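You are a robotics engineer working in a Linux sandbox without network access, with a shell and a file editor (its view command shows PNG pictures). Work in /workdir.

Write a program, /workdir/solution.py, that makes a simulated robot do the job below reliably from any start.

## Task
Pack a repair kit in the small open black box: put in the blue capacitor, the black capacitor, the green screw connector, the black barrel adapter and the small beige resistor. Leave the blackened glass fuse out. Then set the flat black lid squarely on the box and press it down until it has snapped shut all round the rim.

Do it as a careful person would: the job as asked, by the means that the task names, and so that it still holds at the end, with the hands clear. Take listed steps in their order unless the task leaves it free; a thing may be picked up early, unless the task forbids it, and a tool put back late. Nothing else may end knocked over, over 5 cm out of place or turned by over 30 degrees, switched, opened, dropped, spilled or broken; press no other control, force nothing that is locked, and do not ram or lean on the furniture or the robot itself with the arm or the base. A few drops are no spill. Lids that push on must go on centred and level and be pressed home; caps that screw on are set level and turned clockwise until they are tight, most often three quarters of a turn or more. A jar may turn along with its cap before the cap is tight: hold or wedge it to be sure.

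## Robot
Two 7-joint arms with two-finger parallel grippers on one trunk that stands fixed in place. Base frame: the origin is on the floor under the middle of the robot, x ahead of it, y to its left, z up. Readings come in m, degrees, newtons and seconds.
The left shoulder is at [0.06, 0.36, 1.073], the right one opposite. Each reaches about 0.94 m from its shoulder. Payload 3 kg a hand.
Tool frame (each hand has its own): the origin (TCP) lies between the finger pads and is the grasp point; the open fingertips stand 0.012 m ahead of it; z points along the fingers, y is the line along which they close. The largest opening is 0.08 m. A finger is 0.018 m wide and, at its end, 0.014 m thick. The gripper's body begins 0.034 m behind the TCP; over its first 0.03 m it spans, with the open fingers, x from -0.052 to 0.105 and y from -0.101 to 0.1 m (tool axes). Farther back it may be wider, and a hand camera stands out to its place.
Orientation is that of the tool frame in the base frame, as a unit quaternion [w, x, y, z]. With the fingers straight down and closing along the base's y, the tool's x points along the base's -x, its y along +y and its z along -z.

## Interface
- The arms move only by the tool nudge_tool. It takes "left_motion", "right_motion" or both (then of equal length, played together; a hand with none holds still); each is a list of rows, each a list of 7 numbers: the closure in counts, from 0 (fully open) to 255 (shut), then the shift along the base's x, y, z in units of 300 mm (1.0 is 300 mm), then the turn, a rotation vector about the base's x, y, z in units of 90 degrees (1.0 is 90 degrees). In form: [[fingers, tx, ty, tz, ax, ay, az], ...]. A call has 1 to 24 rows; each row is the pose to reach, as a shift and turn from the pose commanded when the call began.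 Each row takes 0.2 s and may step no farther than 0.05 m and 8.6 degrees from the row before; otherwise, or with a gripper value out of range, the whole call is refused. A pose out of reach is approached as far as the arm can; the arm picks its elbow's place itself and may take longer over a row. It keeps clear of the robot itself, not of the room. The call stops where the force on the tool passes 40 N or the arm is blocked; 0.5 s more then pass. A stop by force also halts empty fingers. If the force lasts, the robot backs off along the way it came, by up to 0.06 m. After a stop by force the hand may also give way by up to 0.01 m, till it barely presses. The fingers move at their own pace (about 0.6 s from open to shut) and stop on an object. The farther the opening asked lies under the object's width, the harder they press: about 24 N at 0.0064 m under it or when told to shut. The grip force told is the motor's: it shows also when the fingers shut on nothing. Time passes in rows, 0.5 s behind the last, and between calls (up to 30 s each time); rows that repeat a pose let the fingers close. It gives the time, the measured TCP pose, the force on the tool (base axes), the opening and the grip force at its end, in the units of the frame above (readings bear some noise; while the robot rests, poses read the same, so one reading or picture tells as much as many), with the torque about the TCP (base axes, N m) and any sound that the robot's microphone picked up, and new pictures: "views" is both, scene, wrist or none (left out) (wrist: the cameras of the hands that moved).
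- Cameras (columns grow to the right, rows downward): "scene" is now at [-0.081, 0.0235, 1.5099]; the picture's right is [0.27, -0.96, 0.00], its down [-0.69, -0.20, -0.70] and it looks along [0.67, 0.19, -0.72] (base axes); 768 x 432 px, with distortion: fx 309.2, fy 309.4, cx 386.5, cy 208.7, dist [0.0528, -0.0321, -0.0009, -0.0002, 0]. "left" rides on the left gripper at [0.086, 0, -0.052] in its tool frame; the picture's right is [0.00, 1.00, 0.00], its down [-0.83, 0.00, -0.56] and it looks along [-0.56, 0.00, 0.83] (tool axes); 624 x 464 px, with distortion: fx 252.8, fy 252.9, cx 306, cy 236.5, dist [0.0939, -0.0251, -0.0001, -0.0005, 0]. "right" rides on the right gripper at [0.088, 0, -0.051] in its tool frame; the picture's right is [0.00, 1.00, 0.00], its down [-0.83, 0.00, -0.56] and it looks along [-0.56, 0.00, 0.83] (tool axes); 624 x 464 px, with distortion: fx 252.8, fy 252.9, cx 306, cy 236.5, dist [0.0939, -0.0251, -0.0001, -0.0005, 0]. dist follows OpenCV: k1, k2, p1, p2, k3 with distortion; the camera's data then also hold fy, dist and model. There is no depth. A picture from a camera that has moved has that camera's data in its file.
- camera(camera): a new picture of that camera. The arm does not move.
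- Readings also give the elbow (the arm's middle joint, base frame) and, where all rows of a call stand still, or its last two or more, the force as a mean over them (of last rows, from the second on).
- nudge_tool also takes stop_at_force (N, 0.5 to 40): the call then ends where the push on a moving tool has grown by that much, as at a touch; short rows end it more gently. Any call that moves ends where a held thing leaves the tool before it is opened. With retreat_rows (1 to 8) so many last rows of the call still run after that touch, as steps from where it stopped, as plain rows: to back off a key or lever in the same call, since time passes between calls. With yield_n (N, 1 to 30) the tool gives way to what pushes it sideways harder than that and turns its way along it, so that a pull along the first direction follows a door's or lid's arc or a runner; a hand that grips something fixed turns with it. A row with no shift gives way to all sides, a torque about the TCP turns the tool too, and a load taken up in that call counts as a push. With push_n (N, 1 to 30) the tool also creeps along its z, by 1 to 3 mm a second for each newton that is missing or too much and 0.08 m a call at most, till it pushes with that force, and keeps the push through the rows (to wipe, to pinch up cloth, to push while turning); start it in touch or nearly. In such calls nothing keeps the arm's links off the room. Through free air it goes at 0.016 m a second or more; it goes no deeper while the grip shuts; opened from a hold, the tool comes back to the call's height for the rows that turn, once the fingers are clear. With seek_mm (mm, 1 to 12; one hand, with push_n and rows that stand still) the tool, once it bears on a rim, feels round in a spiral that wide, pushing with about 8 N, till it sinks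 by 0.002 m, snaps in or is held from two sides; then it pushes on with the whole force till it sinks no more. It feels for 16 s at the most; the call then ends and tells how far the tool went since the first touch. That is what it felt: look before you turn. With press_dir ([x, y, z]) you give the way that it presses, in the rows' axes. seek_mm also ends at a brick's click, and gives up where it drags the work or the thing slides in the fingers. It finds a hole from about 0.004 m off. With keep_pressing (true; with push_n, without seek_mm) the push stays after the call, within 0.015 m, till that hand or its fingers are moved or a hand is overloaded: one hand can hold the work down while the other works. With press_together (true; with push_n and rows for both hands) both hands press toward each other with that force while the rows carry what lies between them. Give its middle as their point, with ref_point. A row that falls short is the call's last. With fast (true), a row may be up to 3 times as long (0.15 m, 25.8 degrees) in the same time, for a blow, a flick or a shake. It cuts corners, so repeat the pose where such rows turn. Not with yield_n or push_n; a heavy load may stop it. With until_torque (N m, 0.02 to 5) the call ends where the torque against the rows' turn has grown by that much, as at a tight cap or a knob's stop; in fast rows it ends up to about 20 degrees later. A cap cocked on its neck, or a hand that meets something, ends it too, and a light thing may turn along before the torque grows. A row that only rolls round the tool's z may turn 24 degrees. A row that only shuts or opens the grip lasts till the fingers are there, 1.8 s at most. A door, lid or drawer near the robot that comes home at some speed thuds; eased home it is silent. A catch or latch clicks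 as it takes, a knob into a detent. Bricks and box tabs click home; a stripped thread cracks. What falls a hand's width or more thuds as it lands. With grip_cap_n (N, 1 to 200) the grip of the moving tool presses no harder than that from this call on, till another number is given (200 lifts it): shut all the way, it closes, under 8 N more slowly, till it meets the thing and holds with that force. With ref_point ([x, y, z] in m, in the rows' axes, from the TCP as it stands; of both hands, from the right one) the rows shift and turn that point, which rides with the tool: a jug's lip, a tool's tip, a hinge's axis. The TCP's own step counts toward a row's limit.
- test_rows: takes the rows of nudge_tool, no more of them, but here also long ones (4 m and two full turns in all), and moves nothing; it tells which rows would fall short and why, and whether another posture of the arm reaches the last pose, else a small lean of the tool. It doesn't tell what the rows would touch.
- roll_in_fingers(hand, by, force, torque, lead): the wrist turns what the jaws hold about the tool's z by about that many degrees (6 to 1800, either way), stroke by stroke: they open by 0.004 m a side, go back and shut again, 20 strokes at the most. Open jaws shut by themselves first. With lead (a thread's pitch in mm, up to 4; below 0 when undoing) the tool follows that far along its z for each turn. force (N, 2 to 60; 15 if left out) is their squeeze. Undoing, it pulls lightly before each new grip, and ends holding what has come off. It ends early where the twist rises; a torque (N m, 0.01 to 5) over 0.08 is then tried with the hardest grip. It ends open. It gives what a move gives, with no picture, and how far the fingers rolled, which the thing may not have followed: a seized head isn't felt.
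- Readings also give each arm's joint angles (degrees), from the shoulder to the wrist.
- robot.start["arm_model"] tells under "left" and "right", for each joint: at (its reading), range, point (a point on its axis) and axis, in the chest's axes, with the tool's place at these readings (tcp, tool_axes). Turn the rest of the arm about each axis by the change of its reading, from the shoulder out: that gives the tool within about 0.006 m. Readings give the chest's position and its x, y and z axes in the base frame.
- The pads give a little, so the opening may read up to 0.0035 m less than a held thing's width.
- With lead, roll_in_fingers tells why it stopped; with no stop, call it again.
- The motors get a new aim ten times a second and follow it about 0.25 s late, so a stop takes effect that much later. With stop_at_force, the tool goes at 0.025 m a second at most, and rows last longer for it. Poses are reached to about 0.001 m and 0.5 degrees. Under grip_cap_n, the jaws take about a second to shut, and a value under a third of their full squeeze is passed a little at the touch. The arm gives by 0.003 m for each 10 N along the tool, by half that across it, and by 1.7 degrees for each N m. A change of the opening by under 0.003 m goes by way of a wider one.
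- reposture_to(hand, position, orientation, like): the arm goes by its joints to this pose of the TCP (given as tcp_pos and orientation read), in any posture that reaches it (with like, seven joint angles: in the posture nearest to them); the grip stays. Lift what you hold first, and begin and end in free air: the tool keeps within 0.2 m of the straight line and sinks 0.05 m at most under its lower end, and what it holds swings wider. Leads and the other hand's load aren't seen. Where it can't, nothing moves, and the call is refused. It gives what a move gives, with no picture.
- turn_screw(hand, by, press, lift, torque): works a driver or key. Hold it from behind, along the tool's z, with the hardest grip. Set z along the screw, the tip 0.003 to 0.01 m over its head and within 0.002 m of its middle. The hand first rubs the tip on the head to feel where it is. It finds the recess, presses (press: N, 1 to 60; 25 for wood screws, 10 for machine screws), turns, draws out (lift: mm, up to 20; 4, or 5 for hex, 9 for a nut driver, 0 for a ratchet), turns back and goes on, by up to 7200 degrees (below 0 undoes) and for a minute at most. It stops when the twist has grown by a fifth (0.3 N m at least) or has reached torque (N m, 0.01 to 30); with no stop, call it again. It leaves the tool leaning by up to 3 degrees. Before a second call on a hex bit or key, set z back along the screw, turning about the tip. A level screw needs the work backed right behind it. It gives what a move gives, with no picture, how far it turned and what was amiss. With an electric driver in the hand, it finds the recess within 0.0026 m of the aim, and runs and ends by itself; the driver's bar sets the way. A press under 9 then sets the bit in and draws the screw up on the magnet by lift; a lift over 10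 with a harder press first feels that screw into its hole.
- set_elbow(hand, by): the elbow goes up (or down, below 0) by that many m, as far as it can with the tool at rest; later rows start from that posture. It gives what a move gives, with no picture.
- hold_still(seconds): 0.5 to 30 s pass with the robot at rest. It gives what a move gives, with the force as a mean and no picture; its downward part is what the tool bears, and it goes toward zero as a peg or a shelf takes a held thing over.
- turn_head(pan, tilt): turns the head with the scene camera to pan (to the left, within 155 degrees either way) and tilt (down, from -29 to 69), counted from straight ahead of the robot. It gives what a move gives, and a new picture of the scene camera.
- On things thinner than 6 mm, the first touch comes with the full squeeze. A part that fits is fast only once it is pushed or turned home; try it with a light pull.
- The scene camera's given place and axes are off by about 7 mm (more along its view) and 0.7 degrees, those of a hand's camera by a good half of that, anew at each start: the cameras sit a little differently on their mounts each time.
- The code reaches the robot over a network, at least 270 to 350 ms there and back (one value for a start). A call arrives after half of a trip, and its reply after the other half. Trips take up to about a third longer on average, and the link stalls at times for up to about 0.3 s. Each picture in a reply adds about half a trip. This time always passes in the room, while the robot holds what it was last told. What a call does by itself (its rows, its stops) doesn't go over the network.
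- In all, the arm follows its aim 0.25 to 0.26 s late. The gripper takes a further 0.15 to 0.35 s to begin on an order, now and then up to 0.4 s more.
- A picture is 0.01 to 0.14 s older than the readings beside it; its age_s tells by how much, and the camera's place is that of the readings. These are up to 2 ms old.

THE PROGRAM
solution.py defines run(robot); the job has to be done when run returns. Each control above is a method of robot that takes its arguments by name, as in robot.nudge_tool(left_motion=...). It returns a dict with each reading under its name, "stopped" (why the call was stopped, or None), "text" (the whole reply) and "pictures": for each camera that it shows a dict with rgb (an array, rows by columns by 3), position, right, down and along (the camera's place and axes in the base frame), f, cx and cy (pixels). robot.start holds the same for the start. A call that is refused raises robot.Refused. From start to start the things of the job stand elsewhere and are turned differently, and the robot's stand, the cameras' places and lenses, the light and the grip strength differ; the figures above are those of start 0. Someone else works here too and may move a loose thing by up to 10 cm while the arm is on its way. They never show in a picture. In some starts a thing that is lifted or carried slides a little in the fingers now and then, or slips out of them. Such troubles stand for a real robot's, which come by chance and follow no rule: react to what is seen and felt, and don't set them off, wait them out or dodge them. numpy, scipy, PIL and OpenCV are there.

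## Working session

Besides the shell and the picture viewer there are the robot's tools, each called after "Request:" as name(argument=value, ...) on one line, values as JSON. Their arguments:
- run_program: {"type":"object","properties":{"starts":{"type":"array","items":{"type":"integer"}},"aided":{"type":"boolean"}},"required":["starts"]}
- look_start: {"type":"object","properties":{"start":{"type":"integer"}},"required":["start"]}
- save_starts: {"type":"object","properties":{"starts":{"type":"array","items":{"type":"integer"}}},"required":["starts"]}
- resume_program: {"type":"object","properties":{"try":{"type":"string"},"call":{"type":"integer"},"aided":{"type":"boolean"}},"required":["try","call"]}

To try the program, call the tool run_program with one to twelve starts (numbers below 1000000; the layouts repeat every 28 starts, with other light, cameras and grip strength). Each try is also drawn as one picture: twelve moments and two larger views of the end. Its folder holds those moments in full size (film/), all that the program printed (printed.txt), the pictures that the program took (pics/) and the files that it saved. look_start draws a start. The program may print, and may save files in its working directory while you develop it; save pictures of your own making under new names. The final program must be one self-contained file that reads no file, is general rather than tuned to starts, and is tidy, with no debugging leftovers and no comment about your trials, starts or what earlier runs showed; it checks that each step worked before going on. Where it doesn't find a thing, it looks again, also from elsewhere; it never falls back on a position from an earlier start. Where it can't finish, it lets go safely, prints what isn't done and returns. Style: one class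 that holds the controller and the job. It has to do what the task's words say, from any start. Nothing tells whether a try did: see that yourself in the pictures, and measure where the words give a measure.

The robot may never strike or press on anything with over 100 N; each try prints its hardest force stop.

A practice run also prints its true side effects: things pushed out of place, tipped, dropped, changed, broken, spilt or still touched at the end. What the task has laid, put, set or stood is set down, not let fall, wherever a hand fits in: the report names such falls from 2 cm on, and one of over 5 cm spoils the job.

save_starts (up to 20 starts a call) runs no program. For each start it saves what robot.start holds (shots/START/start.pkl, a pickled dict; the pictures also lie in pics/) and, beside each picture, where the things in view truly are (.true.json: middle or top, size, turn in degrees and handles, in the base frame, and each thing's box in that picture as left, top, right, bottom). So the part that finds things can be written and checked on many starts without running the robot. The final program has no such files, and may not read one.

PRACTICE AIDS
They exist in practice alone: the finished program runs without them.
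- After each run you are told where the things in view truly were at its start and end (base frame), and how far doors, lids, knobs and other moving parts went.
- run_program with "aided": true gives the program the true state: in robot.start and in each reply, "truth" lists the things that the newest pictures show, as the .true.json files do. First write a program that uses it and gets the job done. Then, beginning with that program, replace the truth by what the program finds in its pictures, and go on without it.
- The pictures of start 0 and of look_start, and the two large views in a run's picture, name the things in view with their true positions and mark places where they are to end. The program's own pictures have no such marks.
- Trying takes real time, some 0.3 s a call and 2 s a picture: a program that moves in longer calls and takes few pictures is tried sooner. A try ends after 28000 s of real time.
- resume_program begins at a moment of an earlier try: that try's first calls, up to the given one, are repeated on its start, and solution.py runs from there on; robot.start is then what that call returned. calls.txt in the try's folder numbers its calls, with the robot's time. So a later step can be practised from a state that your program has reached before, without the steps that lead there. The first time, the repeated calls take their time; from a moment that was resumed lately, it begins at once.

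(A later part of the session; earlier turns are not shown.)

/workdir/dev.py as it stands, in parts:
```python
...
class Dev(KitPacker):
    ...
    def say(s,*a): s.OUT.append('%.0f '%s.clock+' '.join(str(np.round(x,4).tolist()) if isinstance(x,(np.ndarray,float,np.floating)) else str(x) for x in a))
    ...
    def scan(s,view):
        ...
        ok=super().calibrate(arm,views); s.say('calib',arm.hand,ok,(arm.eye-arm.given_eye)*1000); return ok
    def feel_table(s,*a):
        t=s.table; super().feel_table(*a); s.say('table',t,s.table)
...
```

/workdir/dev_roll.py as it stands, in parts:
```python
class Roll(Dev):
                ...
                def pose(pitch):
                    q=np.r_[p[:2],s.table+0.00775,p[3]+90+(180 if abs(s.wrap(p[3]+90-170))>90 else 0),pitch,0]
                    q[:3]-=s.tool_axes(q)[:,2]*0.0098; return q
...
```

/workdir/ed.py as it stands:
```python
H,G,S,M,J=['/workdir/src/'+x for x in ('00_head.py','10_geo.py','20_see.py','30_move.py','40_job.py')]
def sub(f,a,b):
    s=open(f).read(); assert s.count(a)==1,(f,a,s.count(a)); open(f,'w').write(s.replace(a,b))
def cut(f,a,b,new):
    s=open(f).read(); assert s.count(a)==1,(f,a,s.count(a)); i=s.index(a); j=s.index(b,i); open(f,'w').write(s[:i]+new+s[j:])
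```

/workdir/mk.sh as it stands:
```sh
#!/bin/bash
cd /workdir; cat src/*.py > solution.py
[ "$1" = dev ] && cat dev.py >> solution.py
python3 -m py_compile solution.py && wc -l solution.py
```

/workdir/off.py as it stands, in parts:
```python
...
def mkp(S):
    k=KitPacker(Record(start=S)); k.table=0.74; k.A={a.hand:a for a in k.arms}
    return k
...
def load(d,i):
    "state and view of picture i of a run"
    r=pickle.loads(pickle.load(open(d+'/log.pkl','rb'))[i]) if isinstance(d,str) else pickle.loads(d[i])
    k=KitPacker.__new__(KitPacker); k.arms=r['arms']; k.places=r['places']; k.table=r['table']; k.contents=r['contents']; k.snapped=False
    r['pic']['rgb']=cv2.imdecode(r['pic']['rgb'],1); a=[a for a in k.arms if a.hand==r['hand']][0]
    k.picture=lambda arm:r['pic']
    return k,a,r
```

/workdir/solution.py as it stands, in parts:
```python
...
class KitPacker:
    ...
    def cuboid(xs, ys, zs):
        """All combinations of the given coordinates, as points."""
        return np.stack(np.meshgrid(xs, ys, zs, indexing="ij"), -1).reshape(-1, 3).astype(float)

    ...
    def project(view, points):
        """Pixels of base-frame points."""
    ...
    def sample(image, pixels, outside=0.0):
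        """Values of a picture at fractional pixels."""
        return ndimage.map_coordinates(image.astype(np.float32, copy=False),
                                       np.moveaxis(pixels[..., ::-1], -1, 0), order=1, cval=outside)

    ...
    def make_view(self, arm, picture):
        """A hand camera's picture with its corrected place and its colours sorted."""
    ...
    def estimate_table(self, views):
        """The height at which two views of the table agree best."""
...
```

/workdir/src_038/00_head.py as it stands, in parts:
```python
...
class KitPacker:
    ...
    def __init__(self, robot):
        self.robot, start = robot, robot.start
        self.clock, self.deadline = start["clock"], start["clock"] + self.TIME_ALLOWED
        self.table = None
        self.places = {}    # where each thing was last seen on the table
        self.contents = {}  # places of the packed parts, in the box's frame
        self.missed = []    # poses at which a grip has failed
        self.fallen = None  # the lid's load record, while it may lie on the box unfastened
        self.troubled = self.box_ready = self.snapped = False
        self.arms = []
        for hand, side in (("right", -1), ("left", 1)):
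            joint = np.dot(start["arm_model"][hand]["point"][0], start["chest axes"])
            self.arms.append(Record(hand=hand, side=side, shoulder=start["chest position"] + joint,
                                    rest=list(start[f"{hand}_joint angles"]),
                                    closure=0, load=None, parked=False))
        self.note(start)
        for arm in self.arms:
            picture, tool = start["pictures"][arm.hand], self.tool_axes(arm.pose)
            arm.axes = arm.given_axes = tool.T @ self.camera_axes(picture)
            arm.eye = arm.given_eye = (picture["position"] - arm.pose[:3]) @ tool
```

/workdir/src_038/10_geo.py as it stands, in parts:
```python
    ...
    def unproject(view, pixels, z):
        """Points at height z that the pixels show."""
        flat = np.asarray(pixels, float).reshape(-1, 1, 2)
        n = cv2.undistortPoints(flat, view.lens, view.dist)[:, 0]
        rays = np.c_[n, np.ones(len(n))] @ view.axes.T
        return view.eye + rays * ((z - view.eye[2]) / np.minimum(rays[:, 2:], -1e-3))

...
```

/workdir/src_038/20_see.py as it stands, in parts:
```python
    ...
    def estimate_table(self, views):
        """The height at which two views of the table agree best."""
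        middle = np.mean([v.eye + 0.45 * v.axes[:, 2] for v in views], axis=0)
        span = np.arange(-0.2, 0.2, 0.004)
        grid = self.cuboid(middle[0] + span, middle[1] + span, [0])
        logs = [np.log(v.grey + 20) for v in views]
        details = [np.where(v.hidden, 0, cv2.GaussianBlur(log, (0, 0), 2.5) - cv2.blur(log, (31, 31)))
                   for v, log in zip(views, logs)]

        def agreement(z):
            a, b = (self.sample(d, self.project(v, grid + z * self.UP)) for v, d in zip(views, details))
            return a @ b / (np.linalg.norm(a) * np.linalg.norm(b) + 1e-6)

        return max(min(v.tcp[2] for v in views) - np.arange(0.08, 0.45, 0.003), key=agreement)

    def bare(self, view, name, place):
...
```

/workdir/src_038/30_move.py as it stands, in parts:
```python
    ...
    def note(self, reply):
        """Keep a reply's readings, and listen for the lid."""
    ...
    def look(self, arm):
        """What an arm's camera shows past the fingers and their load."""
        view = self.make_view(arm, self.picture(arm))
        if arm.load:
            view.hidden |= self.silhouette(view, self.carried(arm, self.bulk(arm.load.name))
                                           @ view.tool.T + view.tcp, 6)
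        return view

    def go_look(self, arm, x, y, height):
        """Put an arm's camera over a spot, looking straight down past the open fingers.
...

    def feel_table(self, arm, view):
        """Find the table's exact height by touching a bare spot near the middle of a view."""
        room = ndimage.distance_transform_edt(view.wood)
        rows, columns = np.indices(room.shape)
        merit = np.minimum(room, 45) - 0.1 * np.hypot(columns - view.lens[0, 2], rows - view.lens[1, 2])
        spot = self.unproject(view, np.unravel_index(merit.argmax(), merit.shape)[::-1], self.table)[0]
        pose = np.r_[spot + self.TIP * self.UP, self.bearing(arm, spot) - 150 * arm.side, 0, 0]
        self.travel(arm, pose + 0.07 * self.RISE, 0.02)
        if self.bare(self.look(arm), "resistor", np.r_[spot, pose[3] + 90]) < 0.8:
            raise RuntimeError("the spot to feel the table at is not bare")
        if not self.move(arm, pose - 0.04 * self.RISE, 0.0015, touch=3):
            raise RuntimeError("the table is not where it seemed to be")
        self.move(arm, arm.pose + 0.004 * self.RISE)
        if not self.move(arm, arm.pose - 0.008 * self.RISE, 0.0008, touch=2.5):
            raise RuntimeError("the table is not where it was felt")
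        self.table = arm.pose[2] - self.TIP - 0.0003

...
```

View /workdir/tmp/a.png

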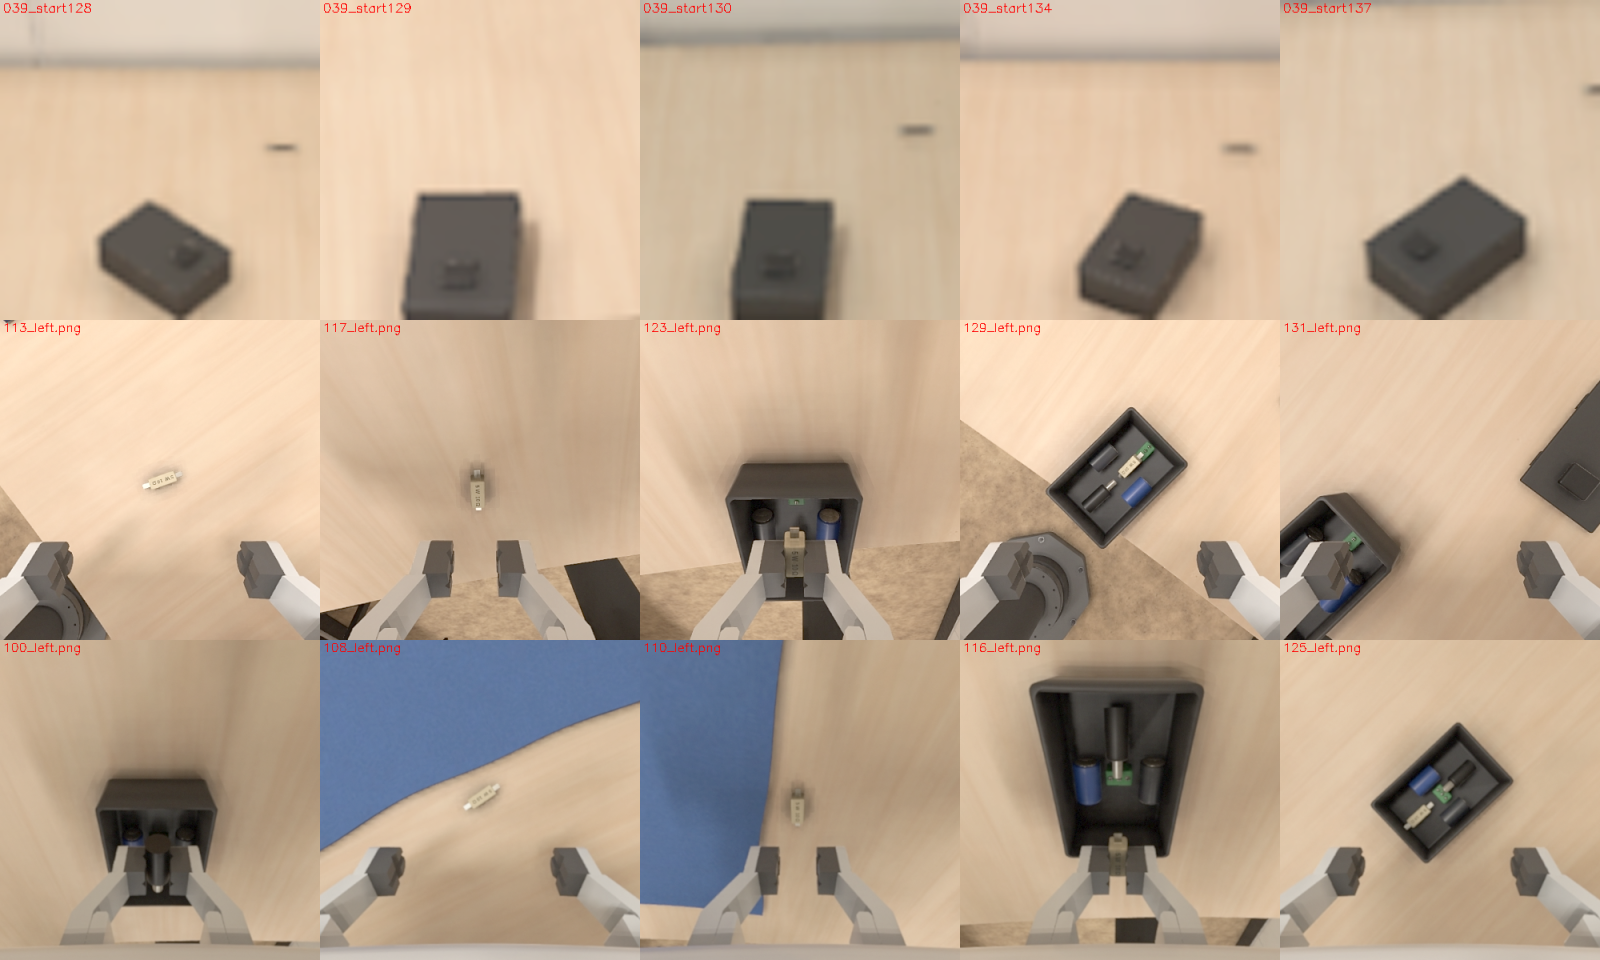

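Request:
run_program(starts=[142,143,144,145,5003,77777,250010,613452,400123,901234])

```text
start 142: the program ran to its end; ended at 637 s after 293 calls; force stops 0; side effects: none; picture: runs/040_start142/film.png
truly, at the start (base frame, m): capacitor middle [0.7, 0.137, 0.748], turned 0.0 degrees; project box middle [0.756, -0.032, 0.756], turned 172.0 degrees; capacitor middle [0.79, 0.138, 0.748], turned 0.0 degrees; screw connector middle [0.72, 0.195, 0.745], turned 133.0 degrees; barrel adapter middle [0.66, -0.088, 0.746], turned 0.0 degrees; small resistor middle [0.628, 0.082, 0.744], turned 98.0 degrees; project box lid middle [0.75, -0.17, 0.744], turned 0.0 degrees; microfibre cloth middle [0.761, 0.471, 0.743]; blackened fuse middle [0.88, -0.08, 0.743], turned 0.0 degrees
truly, at the end (base frame, m): capacitor middle [0.723, -0.014, 0.752], turned 81.0 degrees; project box middle [0.723, 0.004, 0.756], turned 171.0 degrees; capacitor middle [0.729, 0.027, 0.752], turned 82.0 degrees; screw connector middle [0.727, 0.008, 0.749], turned 82.0 degrees; barrel adapter middle [0.698, 0.007, 0.751], turned 82.0 degrees; small resistor middle [0.751, 0.001, 0.748], turned 172.0 degrees; microfibre cloth middle [0.761, 0.471, 0.743]
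Setback: the screw connector is not to be found.
The black capacitor is nowhere on the table, so it is taken to be in the box.
Setback: the screw connector is not to be found.
The black capacitor is nowhere on the table, so it is taken to be in the box.
Setback: the screw connector has been moved.
The kit is packed and the lid is shut.

start 143: the program ran to its end; ended at 285 s after 125 calls; force stops 0; side effects: none; picture: runs/040_start143/film.png
truly, at the start (base frame, m): capacitor middle [0.7, 0.087, 0.748], turned 0.0 degrees; project box middle [0.617, 0.059, 0.756], turned -21.0 degrees; capacitor middle [0.79, 0.088, 0.748], turned 0.0 degrees; screw connector middle [0.689, 0.213, 0.745], turned 52.0 degrees; barrel adapter middle [0.66, -0.138, 0.746], turned 0.0 degrees; small resistor middle [0.815, 0.169, 0.744], turned -100.0 degrees; microfibre cloth middle [0.761, 0.421, 0.743]; project box lid middle [0.75, -0.22, 0.744], turned 0.0 degrees
truly, at the end (base frame, m): capacitor middle [0.611, 0.043, 0.752], turned 68.0 degrees; project box middle [0.617, 0.061, 0.756], turned -21.0 degrees; capacitor middle [0.625, 0.079, 0.752], turned 67.0 degrees; screw connector middle [0.616, 0.059, 0.749], turned 69.0 degrees; barrel adapter middle [0.591, 0.07, 0.751], turned 68.0 degrees; small resistor middle [0.64, 0.052, 0.748], turned -22.0 degrees; microfibre cloth middle [0.761, 0.421, 0.743]; project box lid middle [0.617, 0.061, 0.778], turned -22.0 degrees
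The kit is packed and the lid is shut.

start 144: the program ran to its end; ended at 260 s after 124 calls; force stops 0; side effects: none; picture: runs/040_start144/film.png
truly, at the start (base frame, m): capacitor middle [0.7, 0.187, 0.748], turned 0.0 degrees; project box middle [0.566, -0.04, 0.756], turned -175.0 degrees; capacitor middle [0.79, 0.188, 0.748], turned 0.0 degrees; screw connector middle [0.797, 0.234, 0.745], turned 89.0 degrees; barrel adapter middle [0.66, -0.038, 0.746], turned 0.0 degrees; small resistor middle [0.645, 0.212, 0.744], turned 79.0 degrees; project box lid middle [0.75, -0.12, 0.744], turned 0.0 degrees; blackened fuse middle [0.88, -0.03, 0.743], turned 0.0 degrees; microfibre cloth middle [0.761, 0.521, 0.743]
truly, at the end (base frame, m): capacitor middle [0.606, 0.052, 0.752], turned 93.0 degrees; project box middle [0.608, 0.035, 0.756], turned -177.0 degrees; capacitor middle [0.607, 0.015, 0.752], turned 93.0 degrees; screw connector middle [0.604, 0.033, 0.749], turned 96.0 degrees; barrel adapter middle [0.627, 0.04, 0.751], turned -88.0 degrees; small resistor middle [0.578, 0.033, 0.748], turned 4.0 degrees; microfibre cloth middle [0.761, 0.521, 0.743]; project box lid middle [0.608, 0.035, 0.778], turned 2.0 degrees
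The kit is packed and the lid is shut.

start 145: the program ran to its end; ended at 387 s after 166 calls; force stops 0; side effects: none; picture: runs/040_start145/film.png
truly, at the start (base frame, m): capacitor middle [0.7, 0.187, 0.748], turned 0.0 degrees; project box middle [0.676, 0.267, 0.756], turned 170.0 degrees; capacitor middle [0.79, 0.188, 0.748], turned 0.0 degrees; screw connector middle [0.531, 0.088, 0.745], turned 79.0 degrees; barrel adapter middle [0.66, -0.038, 0.746], turned 0.0 degrees; small resistor middle [0.866, 0.203, 0.744], turned 119.0 degrees; project box lid middle [0.75, -0.12, 0.744], turned 0.0 degrees; blackened fuse middle [0.88, -0.03, 0.743], turned 0.0 degrees
truly, at the end (base frame, m): capacitor middle [0.629, 0.093, 0.752], turned 80.0 degrees; project box middle [0.631, 0.112, 0.756], turned 170.0 degrees; capacitor middle [0.635, 0.131, 0.752], turned 80.0 degrees; screw connector middle [0.631, 0.109, 0.749], turned 80.0 degrees; barrel adapter middle [0.612, 0.115, 0.754], turned 77.0 degrees; small resistor middle [0.654, 0.108, 0.748], turned 170.0 degrees; project box lid middle [0.631, 0.112, 0.778], turned -10.0 degrees; microfibre cloth middle [0.761, 0.521, 0.743]
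Setback: the box is no longer where it was.
The kit is packed and the lid is shut.

start 5003: the program ran to its end; ended at 55 s after 32 calls; force stops 5, the hardest at 64 N; side effects: none; picture: runs/040_start5003/film.png
truly, at the start (base frame, m): capacitor middle [0.7, 0.137, 0.748], turned 0.0 degrees; project box middle [0.702, 0.05, 0.756], turned -2.0 degrees; capacitor middle [0.79, 0.138, 0.748], turned 0.0 degrees; screw connector middle [0.83, 0.088, 0.745], turned 21.0 degrees; barrel adapter middle [0.66, -0.088, 0.746], turned 0.0 degrees; small resistor middle [0.743, 0.29, 0.744], turned -172.0 degrees; project box lid middle [0.75, -0.17, 0.744], turned 0.0 degrees
truly, at the end (base frame, m): capacitor middle [0.7, 0.137, 0.748], turned 0.0 degrees; project box middle [0.698, 0.051, 0.756], turned -4.0 degrees; capacitor middle [0.79, 0.138, 0.748], turned 0.0 degrees; screw connector middle [0.83, 0.088, 0.745], turned 21.0 degrees; barrel adapter middle [0.66, -0.088, 0.746], turned 0.0 degrees; small resistor middle [0.743, 0.29, 0.744], turned -172.0 degrees; microfibre cloth middle [0.761, 0.471, 0.743]; project box lid middle [0.75, -0.17, 0.744], turned 0.0 degrees
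Setback: the right hand was stopped: stopped in row 4 (right hand): the force on the tool passed its limit at 40 N (the readings are from after the stop); the commanded pose is now the measured one.
Setback: the right hand was stopped: stopped in row 5 (right hand): the force on the tool passed its limit at 40 N (the readings are from after the stop); the commanded pose is now the measured one.
Setback: the right hand was stopped: stopped in row 6 (right hand): the force on the tool passed its limit at 50 N (the readings are from after the stop); the commanded pose is now the measured one.
Setback: the right hand was stopped: stopped in row 6 (right hand): the force on the tool passed its limit at 51 N (the readings are from after the stop); the commanded pose is now the measured one.
Setback: the right hand was stopped: stopped in row 6 (right hand): the force on the tool passed its limit at 64 N (the readings are from after the stop); the commanded pose is now the measured one.
Not done: the blue capacitor is not in the box.
Not done: the screw connector is not in the box.
Not done: the barrel adapter is not in the box.
Not done: the resistor is not in the box.
Not done: the black capacitor is not in the box.
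Not done: the lid is not shut.

start 77777: the program ran to its end; ended at 297 s after 138 calls; force stops 0; side effects: none; picture: runs/040_start77777/film.png
truly, at the start (base frame, m): capacitor middle [0.7, 0.187, 0.748], turned 0.0 degrees; project box middle [0.758, 0.1, 0.756], turned -56.0 degrees; capacitor middle [0.79, 0.188, 0.748], turned 0.0 degrees; screw connector middle [0.755, -0.045, 0.745], turned -76.0 degrees; barrel adapter middle [0.66, -0.038, 0.746], turned 0.0 degrees; small resistor middle [0.557, 0.304, 0.744], turned -131.0 degrees; project box lid middle [0.75, -0.12, 0.744], turned 0.0 degrees; microfibre cloth middle [0.761, 0.521, 0.743]; blackened fuse middle [0.88, -0.03, 0.743], turned 0.0 degrees
truly, at the end (base frame, m): capacitor middle [0.637, 0.081, 0.752], turned 36.0 degrees; project box middle [0.649, 0.091, 0.756], turned -55.0 degrees; capacitor middle [0.669, 0.102, 0.752], turned 35.0 degrees; screw connector middle [0.648, 0.097, 0.749], turned -145.0 degrees; barrel adapter middle [0.637, 0.117, 0.751], turned 35.0 degrees; small resistor middle [0.662, 0.079, 0.748], turned -47.0 degrees; microfibre cloth middle [0.761, 0.521, 0.743]; project box lid middle [0.649, 0.091, 0.778], turned -55.0 degrees
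The kit is packed and the lid is shut.

start 250010: the program ran to its end; ended at 311 s after 139 calls; force stops 0; side effects: none; picture: runs/040_start250010/film.png
truly, at the start (base frame, m): capacitor middle [0.75, 0.087, 0.748], turned 0.0 degrees; project box middle [0.719, 0.176, 0.756], turned -150.0 degrees; capacitor middle [0.84, 0.088, 0.748], turned 0.0 degrees; screw connector middle [0.828, 0.04, 0.745], turned 30.0 degrees; barrel adapter middle [0.71, -0.138, 0.746], turned 0.0 degrees; small resistor middle [0.761, 0.02, 0.744], turned -174.0 degrees; project box lid middle [0.8, -0.22, 0.744], turned 0.0 degrees; microfibre cloth middle [0.811, 0.421, 0.743]; blackened fuse middle [0.93, -0.13, 0.743], turned 0.0 degrees
truly, at the end (base frame, m): capacitor middle [0.673, -0.029, 0.752], turned 118.0 degrees; project box middle [0.685, -0.043, 0.756], turned -150.0 degrees; capacitor middle [0.693, -0.06, 0.752], turned 120.0 degrees; screw connector middle [0.684, -0.045, 0.749], turned 120.0 degrees; barrel adapter middle [0.703, -0.034, 0.754], turned -58.0 degrees; small resistor middle [0.66, -0.058, 0.748], turned -151.0 degrees; microfibre cloth middle [0.811, 0.421, 0.743]; project box lid middle [0.685, -0.043, 0.778], turned 29.0 degrees
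The kit is packed and the lid is shut.

start 613452: the program ran to its end; ended at 432 s after 201 calls; force stops 0; side effects: none; picture: runs/040_start613452/film.png
truly, at the start (base frame, m): capacitor middle [0.7, 0.187, 0.748], turned 0.0 degrees; project box middle [0.844, 0.043, 0.756], turned -178.0 degrees; capacitor middle [0.79, 0.188, 0.748], turned 0.0 degrees; screw connector middle [0.618, 0.054, 0.745], turned 4.0 degrees; barrel adapter middle [0.66, -0.038, 0.746], turned 0.0 degrees; small resistor middle [0.657, 0.046, 0.744], turned -44.0 degrees; project box lid middle [0.75, -0.12, 0.744], turned 0.0 degrees; blackened fuse middle [0.88, -0.03, 0.743], turned 0.0 degrees
truly, at the end (base frame, m): capacitor middle [0.616, 0.167, 0.752], turned 92.0 degrees; project box middle [0.619, 0.146, 0.756], turned -178.0 degrees; barrel adapter middle [0.645, 0.147, 0.751], turned -88.0 degrees; project box lid middle [0.619, 0.146, 0.778], turned 1.0 degrees; microfibre cloth middle [0.761, 0.521, 0.743]
The black capacitor is nowhere on the table, so it is taken to be in the box.
The kit is packed and the lid is shut.

start 400123: the program ran to its end; ended at 301 s after 132 calls; force stops 0; side effects: none; picture: runs/040_start400123/film.png
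truly, at the start (base frame, m): capacitor middle [0.7, 0.087, 0.748], turned 0.0 degrees; project box middle [0.617, 0.059, 0.756], turned -21.0 degrees; capacitor middle [0.79, 0.088, 0.748], turned 0.0 degrees; screw connector middle [0.689, 0.213, 0.745], turned 52.0 degrees; barrel adapter middle [0.66, -0.138, 0.746], turned 0.0 degrees; small resistor middle [0.815, 0.169, 0.744], turned -100.0 degrees; project box lid middle [0.75, -0.22, 0.744], turned 0.0 degrees; blackened fuse middle [0.88, -0.13, 0.743], turned 0.0 degrees
truly, at the end (base frame, m): capacitor middle [0.615, 0.041, 0.752], turned 68.0 degrees; project box middle [0.619, 0.063, 0.756], turned -22.0 degrees; capacitor middle [0.629, 0.077, 0.752], turned 68.0 degrees; screw connector middle [0.62, 0.061, 0.749], turned 68.0 degrees; barrel adapter middle [0.595, 0.073, 0.751], turned 68.0 degrees; small resistor middle [0.646, 0.052, 0.748], turned 158.0 degrees; microfibre cloth middle [0.761, 0.421, 0.743]; project box lid middle [0.619, 0.063, 0.778], turned -22.0 degrees
Setback: the resistor has been moved.
The kit is packed and the lid is shut.

start 901234: the program ran to its end; ended at 322 s after 143 calls; force stops 0; side effects: none; picture: runs/040_start901234/film.png
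truly, at the start (base frame, m): capacitor middle [0.75, 0.087, 0.748], turned 0.0 degrees; project box middle [0.719, 0.176, 0.756], turned -150.0 degrees; capacitor middle [0.84, 0.088, 0.748], turned 0.0 degrees; screw connector middle [0.828, 0.04, 0.745], turned 30.0 degrees; barrel adapter middle [0.71, -0.138, 0.746], turned 0.0 degrees; small resistor middle [0.761, 0.02, 0.744], turned -174.0 degrees; project box lid middle [0.8, -0.22, 0.744], turned 0.0 degrees
truly, at the end (base frame, m): capacitor middle [0.67, -0.022, 0.752], turned 119.0 degrees; project box middle [0.683, -0.04, 0.756], turned -151.0 degrees; capacitor middle [0.691, -0.06, 0.752], turned 118.0 degrees; screw connector middle [0.682, -0.039, 0.749], turned 119.0 degrees; barrel adapter middle [0.708, -0.027, 0.751], turned -61.0 degrees; small resistor middle [0.659, -0.052, 0.748], turned -152.0 degrees; microfibre cloth middle [0.811, 0.421, 0.743]; project box lid middle [0.683, -0.04, 0.778], turned 29.0 degrees
The kit is packed and the lid is shut.
```

```bash
cd /workdir && cat runs/040_start5003/calls.txt | tr '\n' ';'; ls runs/040_start5003/pics | grep png | tr '\n' ' '; python3 -c "
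import cv2,numpy as np,json,glob
d='runs/040_start5003/pics/'
for f in sorted(glob.glob(d+'*.json')): print(f[-15:],np.round(json.load(open(f))['position'],3))
a=[cv2.imread(f) for f in [d+'000_left.png',d+'000_right.png']+sorted(glob.glob(d+'*right.png'))[1:2]]
cv2.imwrite('tmp/a.png',cv2.resize(np.hstack(a),None,fx=0.8,fy=0.8,interpolation=cv2.INTER_AREA))"
```

```text
1 4.3 s nudge_tool;2 8.9 s nudge_tool;3 9.2 s camera;4 11.3 s nudge_tool;5 11.7 s camera;6 13.8 s nudge_tool;7 14.7 s nudge_tool;8 16.7 s nudge_tool;9 17.1 s camera;10 19.2 s nudge_tool;11 19.6 s camera;12 22.5 s nudge_tool;13 23.5 s nudge_tool;14 25.6 s nudge_tool;15 25.9 s camera;16 28.1 s nudge_tool;17 28.4 s camera;18 30.8 s nudge_tool;19 32.8 s nudge_tool;20 35.1 s nudge_tool;21 35.4 s camera;22 37.7 s nudge_tool;23 38.0 s camera;24 40.5 s nudge_tool;25 41.5 s nudge_tool;26 43.9 s nudge_tool;27 44.2 s camera;28 46.4 s nudge_tool;29 46.8 s camera;30 49.2 s nudge_tool;31 50.3 s nudge_tool;32 54.7 s nudge_tool;000_left.png 000_right.png 000_scene.png 004_right.png 006_right.png 011_right.png 013_right.png 018_right.png 021_right.png 026_right.png 028_right.png 033_right.png 036_right.png s/000_left.json [0.385 0.274 1.127]
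/000_right.json [ 0.433 -0.143  1.058]
/000_scene.json [-0.09  -0.016  1.495]
/004_right.json [ 0.721 -0.139  0.947]
/006_right.json [ 0.801 -0.031  0.887]
/011_right.json [ 0.722 -0.136  0.958]
/013_right.json [ 0.8   -0.027  0.899]
/018_right.json [ 0.722 -0.137  0.958]
/021_right.json [ 0.801 -0.027  0.899]
/026_right.json [ 0.721 -0.135  0.959]
/028_right.json [ 0.799 -0.025  0.897]
/033_right.json [ 0.721 -0.137  0.958]
/036_right.json [ 0.799 -0.025  0.899]
```

View /workdir/tmp/a.png

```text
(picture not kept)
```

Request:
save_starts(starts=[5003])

```text
shots/5003: start.pkl, pics/000_scene.true.json, pics/000_right.true.json, pics/000_left.true.json
```

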